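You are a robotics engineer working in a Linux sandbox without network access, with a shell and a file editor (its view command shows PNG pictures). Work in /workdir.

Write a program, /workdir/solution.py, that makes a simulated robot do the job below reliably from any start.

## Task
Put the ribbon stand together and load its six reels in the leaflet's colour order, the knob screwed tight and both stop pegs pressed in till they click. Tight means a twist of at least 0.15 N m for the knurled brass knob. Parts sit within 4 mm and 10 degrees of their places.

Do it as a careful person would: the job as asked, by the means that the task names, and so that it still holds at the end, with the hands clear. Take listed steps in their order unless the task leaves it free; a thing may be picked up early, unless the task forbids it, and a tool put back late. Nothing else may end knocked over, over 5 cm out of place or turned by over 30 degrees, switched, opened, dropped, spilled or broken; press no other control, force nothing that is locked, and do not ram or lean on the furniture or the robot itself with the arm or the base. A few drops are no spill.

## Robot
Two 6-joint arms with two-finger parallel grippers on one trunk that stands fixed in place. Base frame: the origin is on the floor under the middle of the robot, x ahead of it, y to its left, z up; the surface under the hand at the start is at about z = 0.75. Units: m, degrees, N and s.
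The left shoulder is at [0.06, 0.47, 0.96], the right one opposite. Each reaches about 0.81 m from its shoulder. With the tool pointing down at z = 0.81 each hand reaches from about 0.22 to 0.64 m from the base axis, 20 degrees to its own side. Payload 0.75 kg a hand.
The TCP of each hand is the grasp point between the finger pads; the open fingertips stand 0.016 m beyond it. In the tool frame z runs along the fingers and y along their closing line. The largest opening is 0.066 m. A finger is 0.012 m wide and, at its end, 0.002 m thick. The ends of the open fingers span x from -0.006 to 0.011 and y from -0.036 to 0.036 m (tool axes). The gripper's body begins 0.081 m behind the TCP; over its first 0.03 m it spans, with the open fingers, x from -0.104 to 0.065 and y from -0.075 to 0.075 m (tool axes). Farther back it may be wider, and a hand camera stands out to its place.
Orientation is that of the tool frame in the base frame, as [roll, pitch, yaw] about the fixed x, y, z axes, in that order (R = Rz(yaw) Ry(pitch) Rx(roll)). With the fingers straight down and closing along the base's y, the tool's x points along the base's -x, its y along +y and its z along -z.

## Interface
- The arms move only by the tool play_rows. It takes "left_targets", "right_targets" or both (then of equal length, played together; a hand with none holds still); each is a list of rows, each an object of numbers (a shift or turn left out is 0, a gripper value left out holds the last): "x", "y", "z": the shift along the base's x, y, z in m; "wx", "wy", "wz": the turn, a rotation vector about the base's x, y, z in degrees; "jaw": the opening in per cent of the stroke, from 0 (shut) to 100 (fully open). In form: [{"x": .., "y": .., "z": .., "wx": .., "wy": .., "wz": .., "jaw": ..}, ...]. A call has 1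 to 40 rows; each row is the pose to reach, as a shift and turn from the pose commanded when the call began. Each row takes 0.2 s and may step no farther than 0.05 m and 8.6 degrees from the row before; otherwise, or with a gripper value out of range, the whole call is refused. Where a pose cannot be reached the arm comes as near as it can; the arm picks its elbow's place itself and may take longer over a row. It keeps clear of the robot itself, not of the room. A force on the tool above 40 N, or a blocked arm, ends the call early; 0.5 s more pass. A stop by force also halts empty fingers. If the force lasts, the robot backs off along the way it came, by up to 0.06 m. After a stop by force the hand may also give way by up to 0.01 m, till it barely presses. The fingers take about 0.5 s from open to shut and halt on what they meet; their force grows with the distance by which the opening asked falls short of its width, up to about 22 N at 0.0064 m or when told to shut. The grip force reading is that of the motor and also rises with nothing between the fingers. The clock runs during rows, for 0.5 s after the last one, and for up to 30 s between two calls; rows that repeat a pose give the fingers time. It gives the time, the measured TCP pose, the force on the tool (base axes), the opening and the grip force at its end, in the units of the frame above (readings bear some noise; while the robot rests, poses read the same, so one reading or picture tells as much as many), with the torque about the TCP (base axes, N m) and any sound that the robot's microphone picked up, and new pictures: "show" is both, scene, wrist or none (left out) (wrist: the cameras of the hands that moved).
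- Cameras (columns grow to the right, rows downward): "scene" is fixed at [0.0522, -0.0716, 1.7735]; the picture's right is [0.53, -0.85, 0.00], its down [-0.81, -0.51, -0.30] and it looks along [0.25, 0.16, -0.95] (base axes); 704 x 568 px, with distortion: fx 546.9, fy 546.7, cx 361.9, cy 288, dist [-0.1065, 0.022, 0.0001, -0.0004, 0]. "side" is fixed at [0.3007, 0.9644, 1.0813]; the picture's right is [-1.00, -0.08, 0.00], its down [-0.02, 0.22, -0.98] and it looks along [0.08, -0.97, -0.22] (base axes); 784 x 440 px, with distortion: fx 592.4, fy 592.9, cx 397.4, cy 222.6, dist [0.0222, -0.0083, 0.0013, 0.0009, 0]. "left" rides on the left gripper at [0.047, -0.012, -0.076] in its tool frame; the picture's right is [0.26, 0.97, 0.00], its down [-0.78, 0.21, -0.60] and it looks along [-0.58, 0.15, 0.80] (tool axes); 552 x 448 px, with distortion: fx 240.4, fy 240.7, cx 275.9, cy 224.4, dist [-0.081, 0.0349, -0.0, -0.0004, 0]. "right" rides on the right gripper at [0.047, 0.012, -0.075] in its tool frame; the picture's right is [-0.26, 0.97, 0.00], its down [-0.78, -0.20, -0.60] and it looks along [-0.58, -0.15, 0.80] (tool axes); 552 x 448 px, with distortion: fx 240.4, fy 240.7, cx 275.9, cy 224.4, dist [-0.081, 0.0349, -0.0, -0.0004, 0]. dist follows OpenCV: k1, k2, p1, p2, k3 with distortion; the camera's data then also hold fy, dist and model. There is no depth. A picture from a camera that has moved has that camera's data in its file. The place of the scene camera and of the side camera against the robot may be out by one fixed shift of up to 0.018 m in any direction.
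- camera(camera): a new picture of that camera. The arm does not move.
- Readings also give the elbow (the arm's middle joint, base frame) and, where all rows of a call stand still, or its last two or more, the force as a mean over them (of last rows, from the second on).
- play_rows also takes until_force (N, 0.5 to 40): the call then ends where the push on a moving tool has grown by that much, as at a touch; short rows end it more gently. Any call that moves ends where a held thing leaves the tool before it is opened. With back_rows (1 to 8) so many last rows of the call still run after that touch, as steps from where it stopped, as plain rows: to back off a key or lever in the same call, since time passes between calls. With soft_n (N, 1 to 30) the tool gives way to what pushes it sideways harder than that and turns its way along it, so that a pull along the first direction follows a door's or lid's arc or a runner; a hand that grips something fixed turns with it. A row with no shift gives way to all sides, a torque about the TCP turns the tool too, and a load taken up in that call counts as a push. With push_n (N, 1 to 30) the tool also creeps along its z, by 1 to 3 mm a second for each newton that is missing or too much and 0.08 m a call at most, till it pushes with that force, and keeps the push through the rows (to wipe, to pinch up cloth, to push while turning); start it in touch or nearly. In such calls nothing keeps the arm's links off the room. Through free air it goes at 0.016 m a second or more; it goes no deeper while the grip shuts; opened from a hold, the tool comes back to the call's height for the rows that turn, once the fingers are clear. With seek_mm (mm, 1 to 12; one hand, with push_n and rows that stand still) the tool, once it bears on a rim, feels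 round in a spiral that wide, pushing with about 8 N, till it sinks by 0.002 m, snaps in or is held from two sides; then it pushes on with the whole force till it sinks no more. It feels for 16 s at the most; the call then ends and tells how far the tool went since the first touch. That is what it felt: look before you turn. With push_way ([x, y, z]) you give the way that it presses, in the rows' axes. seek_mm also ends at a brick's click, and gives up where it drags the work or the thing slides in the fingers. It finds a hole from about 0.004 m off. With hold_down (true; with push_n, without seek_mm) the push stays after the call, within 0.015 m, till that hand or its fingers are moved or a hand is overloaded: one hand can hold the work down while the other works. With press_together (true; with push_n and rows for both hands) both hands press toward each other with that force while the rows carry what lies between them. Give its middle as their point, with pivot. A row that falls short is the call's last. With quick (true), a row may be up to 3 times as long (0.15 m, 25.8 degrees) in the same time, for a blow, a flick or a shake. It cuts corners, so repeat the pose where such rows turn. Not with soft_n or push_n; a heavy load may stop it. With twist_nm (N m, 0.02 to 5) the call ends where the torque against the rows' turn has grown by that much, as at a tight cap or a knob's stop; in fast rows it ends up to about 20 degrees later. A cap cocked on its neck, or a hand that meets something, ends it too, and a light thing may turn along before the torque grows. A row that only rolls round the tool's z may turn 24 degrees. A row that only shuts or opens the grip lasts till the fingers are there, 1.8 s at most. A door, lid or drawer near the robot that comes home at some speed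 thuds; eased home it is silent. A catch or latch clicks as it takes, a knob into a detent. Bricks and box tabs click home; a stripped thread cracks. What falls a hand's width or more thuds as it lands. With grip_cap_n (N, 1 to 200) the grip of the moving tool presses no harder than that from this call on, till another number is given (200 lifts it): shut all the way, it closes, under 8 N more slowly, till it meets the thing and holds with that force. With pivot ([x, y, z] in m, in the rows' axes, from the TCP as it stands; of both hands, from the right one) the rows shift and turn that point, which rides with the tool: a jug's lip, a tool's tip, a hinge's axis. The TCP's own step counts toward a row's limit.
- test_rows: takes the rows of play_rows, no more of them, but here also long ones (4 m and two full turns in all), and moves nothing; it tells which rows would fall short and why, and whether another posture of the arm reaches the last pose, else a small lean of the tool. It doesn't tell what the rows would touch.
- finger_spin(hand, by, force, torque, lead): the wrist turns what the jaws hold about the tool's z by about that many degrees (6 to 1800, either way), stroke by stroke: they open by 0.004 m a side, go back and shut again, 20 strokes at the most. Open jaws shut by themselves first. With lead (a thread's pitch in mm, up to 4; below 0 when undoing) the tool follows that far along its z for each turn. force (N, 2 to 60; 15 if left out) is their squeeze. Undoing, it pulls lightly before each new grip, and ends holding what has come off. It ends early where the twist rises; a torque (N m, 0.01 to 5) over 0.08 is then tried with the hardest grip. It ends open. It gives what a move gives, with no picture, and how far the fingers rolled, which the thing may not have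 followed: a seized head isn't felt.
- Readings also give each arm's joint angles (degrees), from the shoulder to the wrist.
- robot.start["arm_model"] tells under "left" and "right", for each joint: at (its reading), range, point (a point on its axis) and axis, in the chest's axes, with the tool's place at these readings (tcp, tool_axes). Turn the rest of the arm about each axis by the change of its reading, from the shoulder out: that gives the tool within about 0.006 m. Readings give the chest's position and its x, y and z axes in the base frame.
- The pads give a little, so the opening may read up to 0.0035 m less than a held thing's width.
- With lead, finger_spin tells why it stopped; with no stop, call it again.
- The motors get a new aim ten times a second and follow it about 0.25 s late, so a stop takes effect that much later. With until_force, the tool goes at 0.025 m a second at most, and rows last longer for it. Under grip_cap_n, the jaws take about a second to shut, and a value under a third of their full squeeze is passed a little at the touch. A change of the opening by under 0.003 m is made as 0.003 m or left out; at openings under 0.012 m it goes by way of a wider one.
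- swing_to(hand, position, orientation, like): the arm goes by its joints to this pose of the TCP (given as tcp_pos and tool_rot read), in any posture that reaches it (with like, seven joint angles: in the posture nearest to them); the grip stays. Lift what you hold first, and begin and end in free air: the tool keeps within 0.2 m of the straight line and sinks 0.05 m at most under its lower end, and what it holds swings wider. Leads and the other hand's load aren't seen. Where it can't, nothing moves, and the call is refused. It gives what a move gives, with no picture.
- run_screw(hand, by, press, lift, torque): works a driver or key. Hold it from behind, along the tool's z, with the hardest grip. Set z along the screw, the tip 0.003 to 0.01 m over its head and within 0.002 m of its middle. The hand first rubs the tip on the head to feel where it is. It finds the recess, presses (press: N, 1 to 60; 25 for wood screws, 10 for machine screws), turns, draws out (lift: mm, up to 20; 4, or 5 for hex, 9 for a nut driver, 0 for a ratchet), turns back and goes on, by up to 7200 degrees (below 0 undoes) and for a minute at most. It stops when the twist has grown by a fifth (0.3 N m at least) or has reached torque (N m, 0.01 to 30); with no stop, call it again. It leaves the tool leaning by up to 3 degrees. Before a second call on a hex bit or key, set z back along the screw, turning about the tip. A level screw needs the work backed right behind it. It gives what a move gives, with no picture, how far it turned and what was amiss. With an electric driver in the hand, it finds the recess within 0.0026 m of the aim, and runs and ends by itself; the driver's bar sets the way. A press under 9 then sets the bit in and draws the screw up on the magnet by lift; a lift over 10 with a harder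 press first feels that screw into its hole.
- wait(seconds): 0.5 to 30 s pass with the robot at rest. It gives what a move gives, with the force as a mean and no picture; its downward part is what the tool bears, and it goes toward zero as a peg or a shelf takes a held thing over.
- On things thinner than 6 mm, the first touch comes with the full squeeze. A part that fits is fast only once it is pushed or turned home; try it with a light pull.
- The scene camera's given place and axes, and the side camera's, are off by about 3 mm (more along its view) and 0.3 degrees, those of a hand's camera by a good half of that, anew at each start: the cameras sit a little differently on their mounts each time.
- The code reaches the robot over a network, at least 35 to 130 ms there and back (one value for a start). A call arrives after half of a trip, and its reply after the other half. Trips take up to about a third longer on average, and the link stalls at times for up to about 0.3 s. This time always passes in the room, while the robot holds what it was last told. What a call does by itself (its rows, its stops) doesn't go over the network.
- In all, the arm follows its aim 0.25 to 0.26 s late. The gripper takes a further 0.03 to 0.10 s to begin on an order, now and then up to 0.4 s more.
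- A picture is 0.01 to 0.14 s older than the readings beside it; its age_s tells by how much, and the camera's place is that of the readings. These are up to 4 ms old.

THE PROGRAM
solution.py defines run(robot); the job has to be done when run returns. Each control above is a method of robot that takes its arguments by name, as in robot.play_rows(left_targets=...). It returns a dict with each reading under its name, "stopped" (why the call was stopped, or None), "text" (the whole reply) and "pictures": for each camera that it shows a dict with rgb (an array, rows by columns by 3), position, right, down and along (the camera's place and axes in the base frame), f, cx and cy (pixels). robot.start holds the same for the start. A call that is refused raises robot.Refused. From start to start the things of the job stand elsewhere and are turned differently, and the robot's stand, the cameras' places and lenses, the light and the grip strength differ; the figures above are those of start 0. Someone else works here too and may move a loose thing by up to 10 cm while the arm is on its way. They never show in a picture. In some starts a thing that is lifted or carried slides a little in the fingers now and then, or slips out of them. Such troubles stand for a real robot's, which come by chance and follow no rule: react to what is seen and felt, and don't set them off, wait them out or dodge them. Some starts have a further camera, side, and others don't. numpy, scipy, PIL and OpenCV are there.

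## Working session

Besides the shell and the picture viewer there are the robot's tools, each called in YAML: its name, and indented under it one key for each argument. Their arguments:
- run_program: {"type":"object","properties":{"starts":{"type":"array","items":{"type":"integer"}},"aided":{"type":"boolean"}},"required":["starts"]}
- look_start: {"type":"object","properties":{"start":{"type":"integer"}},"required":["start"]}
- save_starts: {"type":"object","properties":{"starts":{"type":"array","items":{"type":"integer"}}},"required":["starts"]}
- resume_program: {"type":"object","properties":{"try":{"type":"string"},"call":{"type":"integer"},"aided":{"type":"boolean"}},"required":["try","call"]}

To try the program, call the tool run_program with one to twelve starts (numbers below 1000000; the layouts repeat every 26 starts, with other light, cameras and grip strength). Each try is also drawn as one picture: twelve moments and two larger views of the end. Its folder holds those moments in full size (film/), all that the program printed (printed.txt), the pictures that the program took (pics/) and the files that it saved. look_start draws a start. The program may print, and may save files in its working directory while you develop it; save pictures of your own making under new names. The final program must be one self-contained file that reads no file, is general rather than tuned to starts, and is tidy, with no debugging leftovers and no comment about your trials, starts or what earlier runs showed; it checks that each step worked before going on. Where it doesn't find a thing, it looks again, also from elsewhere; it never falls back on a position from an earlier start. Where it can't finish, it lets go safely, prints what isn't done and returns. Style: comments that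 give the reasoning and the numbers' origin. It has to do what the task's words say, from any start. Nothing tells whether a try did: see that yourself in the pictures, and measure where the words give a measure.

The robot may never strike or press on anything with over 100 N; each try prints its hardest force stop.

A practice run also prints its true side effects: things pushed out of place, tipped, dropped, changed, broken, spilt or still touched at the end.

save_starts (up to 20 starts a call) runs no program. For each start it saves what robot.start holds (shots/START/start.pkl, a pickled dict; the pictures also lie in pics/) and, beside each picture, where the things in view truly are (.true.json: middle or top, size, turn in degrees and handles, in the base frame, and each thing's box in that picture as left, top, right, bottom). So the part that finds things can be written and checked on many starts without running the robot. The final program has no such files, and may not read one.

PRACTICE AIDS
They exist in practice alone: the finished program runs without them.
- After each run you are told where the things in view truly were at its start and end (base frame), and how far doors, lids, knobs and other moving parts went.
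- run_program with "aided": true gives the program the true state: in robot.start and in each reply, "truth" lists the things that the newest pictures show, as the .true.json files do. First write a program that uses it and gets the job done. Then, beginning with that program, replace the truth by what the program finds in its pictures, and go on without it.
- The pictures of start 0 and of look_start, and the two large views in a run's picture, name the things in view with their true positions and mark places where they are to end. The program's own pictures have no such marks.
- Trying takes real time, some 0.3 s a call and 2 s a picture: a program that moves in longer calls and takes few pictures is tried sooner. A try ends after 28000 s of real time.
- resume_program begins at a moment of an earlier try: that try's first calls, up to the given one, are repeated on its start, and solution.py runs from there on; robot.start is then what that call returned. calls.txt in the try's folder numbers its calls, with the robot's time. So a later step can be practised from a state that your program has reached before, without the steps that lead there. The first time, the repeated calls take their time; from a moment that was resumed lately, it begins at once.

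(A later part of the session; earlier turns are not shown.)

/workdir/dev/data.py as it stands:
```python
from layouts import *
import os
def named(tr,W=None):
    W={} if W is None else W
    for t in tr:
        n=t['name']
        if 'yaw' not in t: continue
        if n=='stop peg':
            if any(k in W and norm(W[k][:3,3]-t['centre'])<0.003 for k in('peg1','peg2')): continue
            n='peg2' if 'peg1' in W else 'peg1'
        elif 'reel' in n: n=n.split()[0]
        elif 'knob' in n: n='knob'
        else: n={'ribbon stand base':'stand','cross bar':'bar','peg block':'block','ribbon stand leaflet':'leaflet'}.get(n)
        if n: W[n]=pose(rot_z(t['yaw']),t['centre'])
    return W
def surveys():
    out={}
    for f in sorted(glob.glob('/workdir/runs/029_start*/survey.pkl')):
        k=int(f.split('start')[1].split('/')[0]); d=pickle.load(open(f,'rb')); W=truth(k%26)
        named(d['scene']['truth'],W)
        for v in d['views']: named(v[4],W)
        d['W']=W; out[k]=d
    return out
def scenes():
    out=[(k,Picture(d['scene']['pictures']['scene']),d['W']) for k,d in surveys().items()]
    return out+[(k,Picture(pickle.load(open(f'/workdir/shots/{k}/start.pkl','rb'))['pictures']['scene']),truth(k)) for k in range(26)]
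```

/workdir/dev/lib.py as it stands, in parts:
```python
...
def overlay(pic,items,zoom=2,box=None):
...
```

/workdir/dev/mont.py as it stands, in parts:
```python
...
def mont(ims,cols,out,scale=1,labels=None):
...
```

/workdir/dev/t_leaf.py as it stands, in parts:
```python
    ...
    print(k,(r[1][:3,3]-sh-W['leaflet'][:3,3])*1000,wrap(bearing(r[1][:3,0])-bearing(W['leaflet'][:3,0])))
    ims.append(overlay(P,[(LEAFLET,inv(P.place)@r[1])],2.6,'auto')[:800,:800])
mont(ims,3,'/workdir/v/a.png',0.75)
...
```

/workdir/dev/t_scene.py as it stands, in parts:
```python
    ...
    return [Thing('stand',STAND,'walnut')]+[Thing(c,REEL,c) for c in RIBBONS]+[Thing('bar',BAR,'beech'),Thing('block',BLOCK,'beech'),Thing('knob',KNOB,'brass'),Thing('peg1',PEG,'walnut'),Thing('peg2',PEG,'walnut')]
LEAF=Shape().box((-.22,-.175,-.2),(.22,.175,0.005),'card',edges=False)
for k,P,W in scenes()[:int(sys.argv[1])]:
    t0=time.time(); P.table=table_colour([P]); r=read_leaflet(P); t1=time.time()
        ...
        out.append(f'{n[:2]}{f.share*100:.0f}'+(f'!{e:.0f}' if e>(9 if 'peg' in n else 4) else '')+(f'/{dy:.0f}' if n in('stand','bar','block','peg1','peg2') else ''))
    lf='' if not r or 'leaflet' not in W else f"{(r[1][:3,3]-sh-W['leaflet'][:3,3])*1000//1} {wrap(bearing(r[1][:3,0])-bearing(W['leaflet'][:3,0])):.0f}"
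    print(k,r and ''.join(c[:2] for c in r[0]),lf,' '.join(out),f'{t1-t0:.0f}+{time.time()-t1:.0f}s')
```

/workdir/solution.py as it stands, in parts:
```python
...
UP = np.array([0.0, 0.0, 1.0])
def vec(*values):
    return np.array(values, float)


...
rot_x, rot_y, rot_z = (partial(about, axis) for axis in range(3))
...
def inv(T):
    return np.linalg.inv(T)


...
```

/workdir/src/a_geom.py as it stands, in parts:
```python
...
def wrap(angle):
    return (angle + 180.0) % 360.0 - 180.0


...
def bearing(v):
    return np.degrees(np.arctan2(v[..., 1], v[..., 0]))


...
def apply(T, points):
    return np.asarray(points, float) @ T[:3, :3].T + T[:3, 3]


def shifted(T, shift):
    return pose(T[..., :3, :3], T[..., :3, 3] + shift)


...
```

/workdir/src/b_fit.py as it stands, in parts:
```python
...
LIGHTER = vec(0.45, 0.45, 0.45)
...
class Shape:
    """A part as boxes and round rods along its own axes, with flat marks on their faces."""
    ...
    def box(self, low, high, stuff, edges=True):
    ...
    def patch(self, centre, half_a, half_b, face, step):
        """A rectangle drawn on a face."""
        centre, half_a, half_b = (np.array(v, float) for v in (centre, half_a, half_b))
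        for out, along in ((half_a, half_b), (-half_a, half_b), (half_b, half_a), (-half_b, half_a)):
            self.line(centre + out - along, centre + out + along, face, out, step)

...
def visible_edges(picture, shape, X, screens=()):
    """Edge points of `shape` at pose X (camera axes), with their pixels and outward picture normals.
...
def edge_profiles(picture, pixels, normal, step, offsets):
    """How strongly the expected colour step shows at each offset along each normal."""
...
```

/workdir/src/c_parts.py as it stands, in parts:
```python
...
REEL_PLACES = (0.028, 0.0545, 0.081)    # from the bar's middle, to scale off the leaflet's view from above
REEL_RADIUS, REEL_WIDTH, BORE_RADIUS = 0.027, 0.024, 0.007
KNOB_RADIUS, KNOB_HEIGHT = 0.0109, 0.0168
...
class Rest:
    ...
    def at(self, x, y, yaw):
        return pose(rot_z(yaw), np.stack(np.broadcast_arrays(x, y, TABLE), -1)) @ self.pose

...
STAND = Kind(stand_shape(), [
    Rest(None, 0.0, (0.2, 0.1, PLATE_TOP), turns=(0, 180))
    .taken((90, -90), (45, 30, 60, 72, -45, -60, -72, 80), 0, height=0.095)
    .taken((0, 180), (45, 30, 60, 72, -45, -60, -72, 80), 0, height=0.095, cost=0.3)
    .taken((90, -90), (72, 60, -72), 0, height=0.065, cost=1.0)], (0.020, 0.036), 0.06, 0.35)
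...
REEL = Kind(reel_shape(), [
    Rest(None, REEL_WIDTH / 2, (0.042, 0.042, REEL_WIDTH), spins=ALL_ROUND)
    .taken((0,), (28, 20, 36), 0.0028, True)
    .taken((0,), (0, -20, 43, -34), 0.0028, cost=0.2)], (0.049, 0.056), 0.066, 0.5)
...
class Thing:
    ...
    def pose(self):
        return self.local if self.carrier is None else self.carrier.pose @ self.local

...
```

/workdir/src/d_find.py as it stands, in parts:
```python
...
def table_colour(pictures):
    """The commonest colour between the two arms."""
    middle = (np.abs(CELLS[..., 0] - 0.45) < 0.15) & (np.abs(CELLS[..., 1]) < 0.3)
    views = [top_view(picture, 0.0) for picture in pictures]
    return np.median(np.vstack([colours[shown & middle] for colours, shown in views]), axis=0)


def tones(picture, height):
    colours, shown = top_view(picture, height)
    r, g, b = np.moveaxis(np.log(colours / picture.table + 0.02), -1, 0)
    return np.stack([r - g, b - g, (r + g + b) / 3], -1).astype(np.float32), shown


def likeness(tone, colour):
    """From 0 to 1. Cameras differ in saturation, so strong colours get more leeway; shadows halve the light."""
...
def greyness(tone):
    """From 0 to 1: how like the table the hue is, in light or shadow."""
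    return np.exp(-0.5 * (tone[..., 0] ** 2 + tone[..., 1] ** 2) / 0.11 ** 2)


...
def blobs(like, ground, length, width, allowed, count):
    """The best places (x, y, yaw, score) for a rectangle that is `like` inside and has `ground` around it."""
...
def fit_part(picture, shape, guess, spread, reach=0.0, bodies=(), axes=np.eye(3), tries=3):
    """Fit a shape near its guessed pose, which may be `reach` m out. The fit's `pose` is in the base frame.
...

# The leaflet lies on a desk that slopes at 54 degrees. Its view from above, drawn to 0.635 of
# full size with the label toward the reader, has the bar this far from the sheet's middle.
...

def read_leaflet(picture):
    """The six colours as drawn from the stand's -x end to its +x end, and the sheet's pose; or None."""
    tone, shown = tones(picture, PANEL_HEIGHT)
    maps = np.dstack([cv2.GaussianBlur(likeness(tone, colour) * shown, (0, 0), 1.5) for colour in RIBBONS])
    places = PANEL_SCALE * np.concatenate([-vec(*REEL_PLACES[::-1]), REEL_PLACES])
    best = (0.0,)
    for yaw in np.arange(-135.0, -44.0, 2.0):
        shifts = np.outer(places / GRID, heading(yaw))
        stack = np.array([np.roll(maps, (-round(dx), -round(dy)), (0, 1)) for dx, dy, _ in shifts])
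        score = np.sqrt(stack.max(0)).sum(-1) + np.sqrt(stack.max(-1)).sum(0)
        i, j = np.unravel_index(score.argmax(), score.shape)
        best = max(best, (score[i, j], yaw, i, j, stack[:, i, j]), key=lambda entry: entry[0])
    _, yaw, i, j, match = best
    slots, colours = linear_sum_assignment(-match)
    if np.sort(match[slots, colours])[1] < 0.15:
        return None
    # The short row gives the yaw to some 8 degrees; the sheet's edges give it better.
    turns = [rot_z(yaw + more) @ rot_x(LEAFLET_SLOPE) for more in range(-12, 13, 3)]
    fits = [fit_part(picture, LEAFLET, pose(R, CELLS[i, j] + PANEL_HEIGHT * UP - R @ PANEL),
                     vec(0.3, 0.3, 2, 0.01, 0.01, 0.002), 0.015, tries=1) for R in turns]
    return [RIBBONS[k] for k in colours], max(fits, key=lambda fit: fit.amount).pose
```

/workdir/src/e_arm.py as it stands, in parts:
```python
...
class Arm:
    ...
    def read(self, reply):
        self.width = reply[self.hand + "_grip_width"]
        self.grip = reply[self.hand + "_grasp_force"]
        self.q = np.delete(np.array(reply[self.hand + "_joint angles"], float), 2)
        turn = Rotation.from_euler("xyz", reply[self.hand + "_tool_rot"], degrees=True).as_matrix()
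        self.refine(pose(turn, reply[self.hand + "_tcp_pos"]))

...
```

View /workdir/v/a.png

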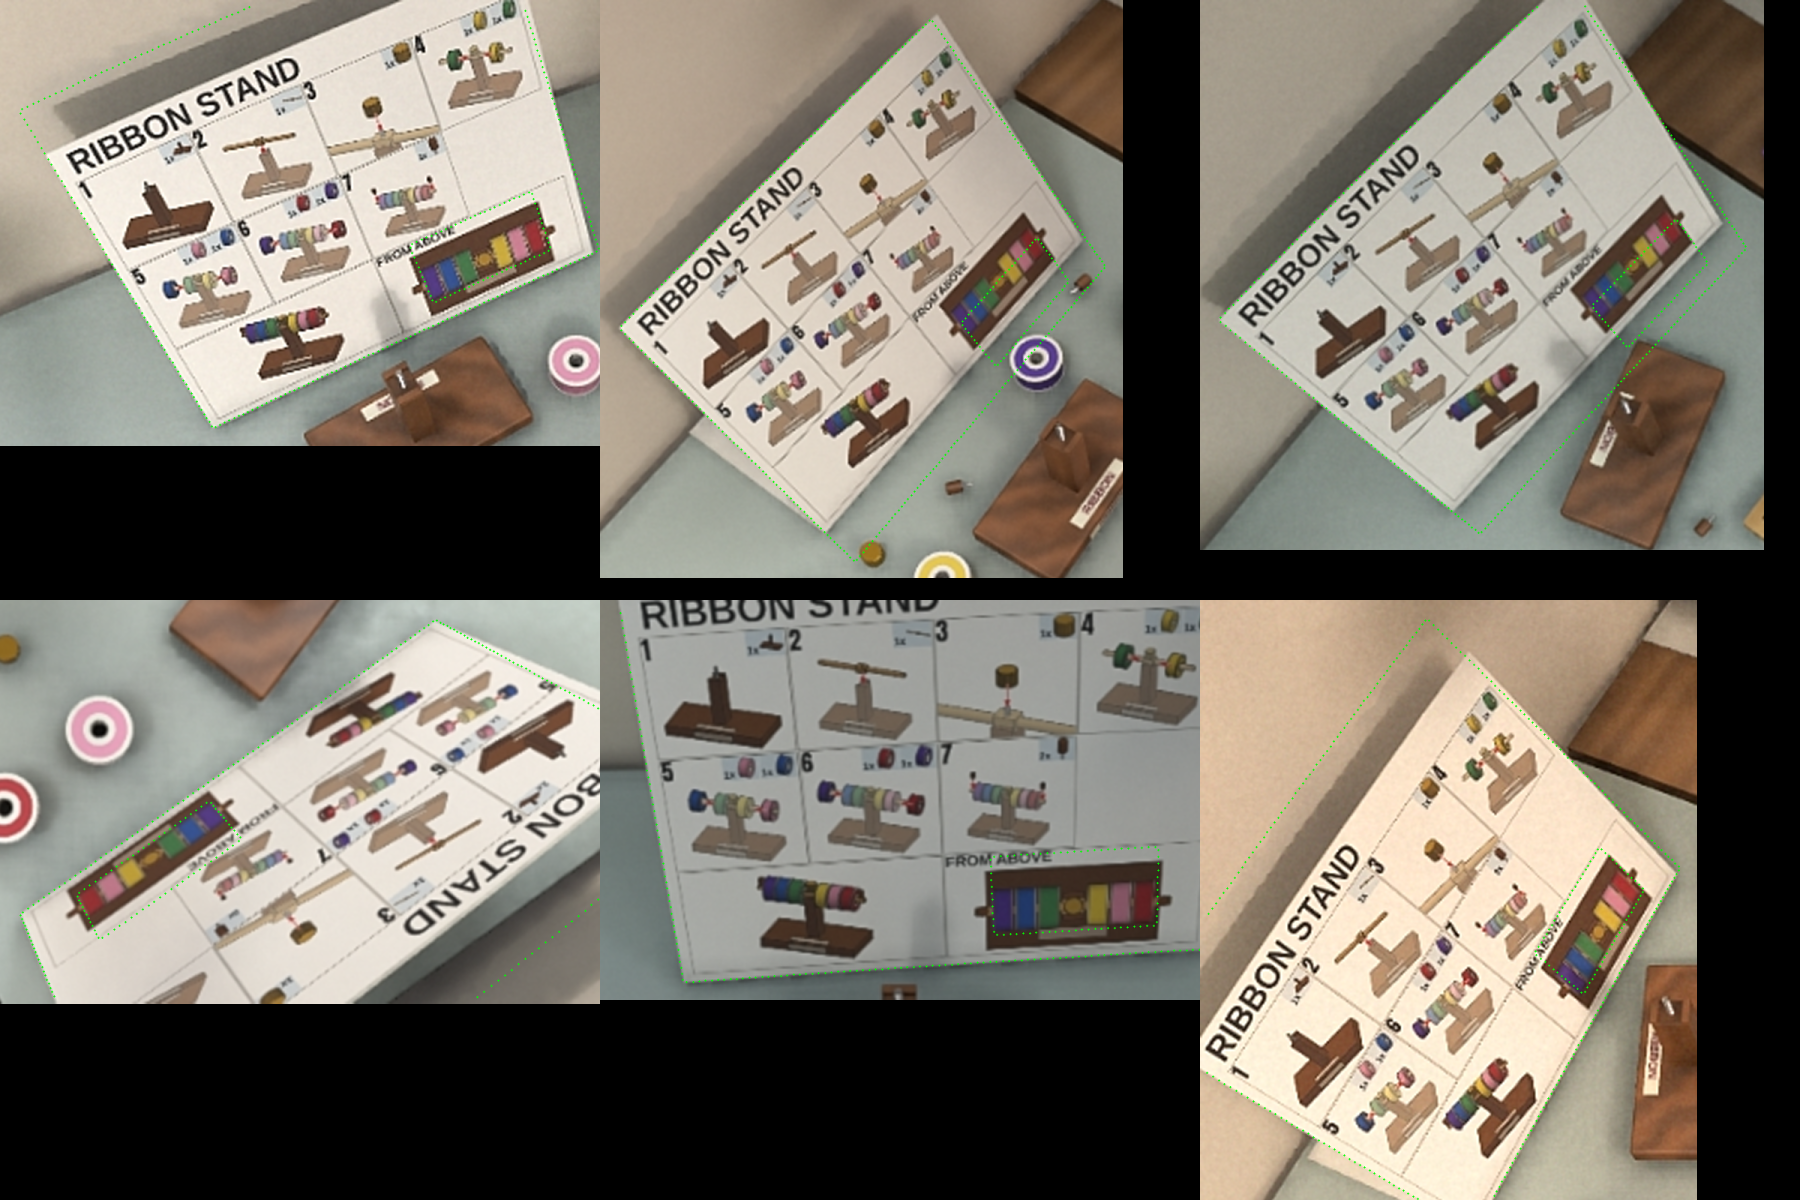

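```bash
cd /workdir && sed -i 's/BORE_RADIUS = 0.027, 0.024, 0.007/BORE_RADIUS = 0.027, 0.024, 0.0065/' src/c_parts.py && cat > dev/t_leaf2.py <<'E'
from data import *
from scipy.optimize import minimize
np.set_printoptions(precision=4)
V=[]
for k,P,W in scenes()[1:12]:
    sh=np.median([fit_part(P,REEL.shape,pose(None,W[c][:3,3]),vec(1,1,1,.02,.02,.0005),0.025).pose[:3,3]-W[c][:3,3] for c in ('red','blue','purple','green')],0)
    P.place=shifted(P.place,-sh); V.append((P,W['leaflet']))
# sheet: bottom edge middle (y0,z0), slope, length
def sheet(p):
    s=Shape(0.005); s.patch((0,p[3]/2,0),(.21,0,0),(0,p[3]/2,0),UP,-LIGHTER); return s,pose(rot_x(p[2]),(0,p[0],p[1]))
def cost(S,L,blur):
    t=0
    for P,T in V:
        pts,px,n,st,w=visible_edges(P,S,inv(P.place)@T@L)
        o=np.arange(-3*blur,3*blur+.1,1.); r,l=edge_profiles(P,px,n,st,o); c=np.maximum(r,0)/(l+20); t+=((c/(c+.1))@np.exp(-.5*(o/blur)**2)).sum()/400
    return -t
p=vec(-.087,-.12,54,.297); sc=vec(.01,.01,2,.01)
for b in (4,2,1):
    r=minimize(lambda x:cost(*sheet(p+x*sc),b),np.zeros(4),method='Powell',options=dict(xtol=.02,maxfev=200)); p=p+r.x*sc; print(p,r.fun)
L=sheet(p)[1]
def panel(u):
    s=Shape(0.003); s.patch((u[0],u[1],0),(u[2],0,0),(0,u[3],0),UP,LIGHTER); return s
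u=vec(.1,.04,.0635,.032)
for b in (3,1):
    r=minimize(lambda x:cost(panel(u+x*.005),L,b),np.zeros(4),method='Powell',options=dict(xtol=.02,maxfev=200)); u=u+r.x*.005; print(u,r.fun)
mont([overlay(P,[(sheet(p)[0],inv(P.place)@T@L),(panel(u),inv(P.place)@T@L)],2,'auto')[:600,:600] for P,T in V[:6]],3,'/workdir/v/a.png',0.8)
E
cd dev; python3 t_leaf2.py
```

```text
[-0.0943 -0.1285 59.897   0.2985] -16.092238770288365
[-0.097  -0.1267 59.4532  0.2994] -12.613689462562526
[-0.0971 -0.1267 59.3767  0.2993] -8.82334579671239
[0.0998 0.0455 0.069  0.0332] -10.73011043147033
[0.0998 0.0449 0.069  0.0331] -6.3312527641110385
```

```bash
cd /workdir && python3 - <<'E'
s=open('src/d_find.py').read()
a=s.index("# The leaflet lies on a desk"); b=s.index("def read_leaflet")
s=s[:a]+'''# The leaflet is an A3 sheet on a desk that slopes at 60 degrees; its origin is the middle of its lower
# edge, 6 mm above the table. Its view from above is drawn to 0.635 of full size, the label toward the reader.
LEAFLET_SLOPE, PANEL, PANEL_SCALE = 59.5, vec(0.0998, 0.045, 0.0), 0.635
PANEL_HEIGHT = 0.006 + PANEL[1] * math.sin(math.radians(LEAFLET_SLOPE))
LEAFLET = Shape(0.005).box((-0.212, -0.005, -0.2), (0.212, 0.3, 0.0), "card", edges=False)
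LEAFLET.patch((0, 0.1485, 0), (0.21, 0, 0), (0, 0.1485, 0), UP, -LIGHTER)
LEAFLET.patch(PANEL, (0.069, 0, 0), (0, 0.033, 0), UP, LIGHTER)


'''+s[b:]
open('src/d_find.py','w').write(s)
s=open('dev/t_scene.py').read()
s=s.replace("LEAF=Shape().box((-.22,-.175,-.2),(.22,.175,0.005),'card',edges=False)\n","").replace("(LEAF,","(LEAFLET,").replace("(r[1][:3,3]-sh-W['leaflet'][:3,3])","(r[1][:3,3]-sh-apply(W['leaflet'],(0,-.097,-.1267)))")
open('dev/t_scene.py','w').write(s)
E
cd dev; python3 t_scene.py 12
```

```text
27 publgryepire  st87/-179 pu100 bl100 gr100 ye100 pi100 re100 ba98/1 bl92/0 kn100 pe79/167 pe78/-179 3+5s
29 publgryepire [-2.  0.  4.] 0 st95/1 pu100 bl100 gr100 ye100 pi100 re100 ba95/-0 bl77/0 kn100 pe93/180 pe83/1 3+4s
30 publgryepire [-5.  3. 11.] 0 st86/-0 pu100 bl100 gr100 ye100 pi100 re100 ba98/-0 bl95/0 kn100 pe94/-174 pe81/160 3+4s
32 publgryepire [-2.  0.  2.] -0 st96/-0 pu100 bl100 gr100 ye100 pi100 re100 ba98/-1 bl94/-0 kn100 pe98/-180 pe88/-176 3+4s
33 publgryepire [0. 1. 1.] -0 st94/-0 pu100 bl100 gr100 ye100 pi100 re100 ba95/0 bl70/0 kn100 pe92/-179 pe82/179 3+4s
37 publgryepire [ 0. -2.  0.] 0 st96/-0 pu100 bl100 gr100 ye100 pi100 re100 ba96/-1 bl87/-0 kn85 pe97/178 pe93/-179 3+4s
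38 publgryepire [-3.  0.  3.] 1 st95/0 pu100 bl100 gr100 ye100 pi100 re100 ba99/-0 bl91/0 kn89 pe94/175 pe74/167 3+4s
40 publgryepire [ 0.  1. -1.] -0 st95/0 pu100 bl100 gr100 ye100 pi100 re100 ba96/0 bl94/0 kn100 pe95/-175 pe88/-175 3+5s
44 publgryepire [-2.  0.  4.] 0 st98/0 pu100 bl100 gr100 ye100 pi100 re100 ba97/-0 bl80/-0 kn100 pe88/179 pe87/-174 3+4s
45 publgryepire [-1. -1.  2.] 1 st88/1 pu100 bl100 gr100 ye100 pi100 re100 ba99/0 bl93/0 kn100 pe98/175 pe97/-172 3+5s
46 publgryepire [-1.  0.  3.] 0 st91/0 pu100 bl100 gr100 ye100 pi100 re100 ba99/1 bl94/0 kn100 pe97/180 pe96/-177 3+4s
51 publgryepire [-1.  1. -1.] 0 st98/0 pu100 bl100 gr100 ye100 pi100 re100 ba95/0 bl89/0 kn56 pe96/172 pe78/-168 3+4s
```

```bash
cd /workdir/dev && cat > t_tone.py <<'E'
from data import *
np.set_printoptions(precision=3)
ims=[]
for k,P,W in scenes()[:12]:
    P.table=table_colour([P]); tone,shown=tones(P,.023)
    x,y,yaw,s=blobs(likeness(tone,'walnut')*shown,greyness(tone),.2,.1,shown,3)[0]; o=[]
    for turn in (0,180):
        f=fit_part(P,STAND.shape,STAND.rests[0].at(x,y,yaw+turn),ON_TABLE,0.012,tries=2); o.append((round(f.share,2),round(f.amount),round(wrap(bearing(f.pose[:3,0])-bearing(W['stand'][:3,0])))))
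        if k==27: ims.append(overlay(P,[(STAND.shape,f.X)],4,'auto'))
    print(k,o)
mont(ims,2,'/workdir/v/a.png',0.9)
E
python3 t_tone.py
```

```text
27 [(np.float64(0.87), 209, -179), (np.float64(0.85), 247, 1)]
29 [(np.float64(0.95), 182, 1), (np.float64(0.73), 170, -179)]
30 [(np.float64(0.85), 158, 180), (np.float64(0.86), 196, 0)]
32 [(np.float64(0.96), 181, 0), (np.float64(0.73), 167, 180)]
33 [(np.float64(0.79), 183, 180), (np.float64(0.94), 218, 0)]
37 [(np.float64(0.96), 237, 0), (np.float64(0.7), 210, 180)]
38 [(np.float64(0.95), 190, 0), (np.float64(0.83), 172, -179)]
40 [(np.float64(0.78), 147, -180), (np.float64(0.95), 173, 0)]
44 [(np.float64(0.83), 142, -180), (np.float64(0.98), 168, 0)]
45 [(np.float64(0.83), 145, -179), (np.float64(0.88), 188, 1)]
46 [(np.float64(0.77), 130, -180), (np.float64(0.91), 152, 0)]
51 [(np.float64(0.98), 221, 0), (np.float64(0.84), 190, -180)]
```

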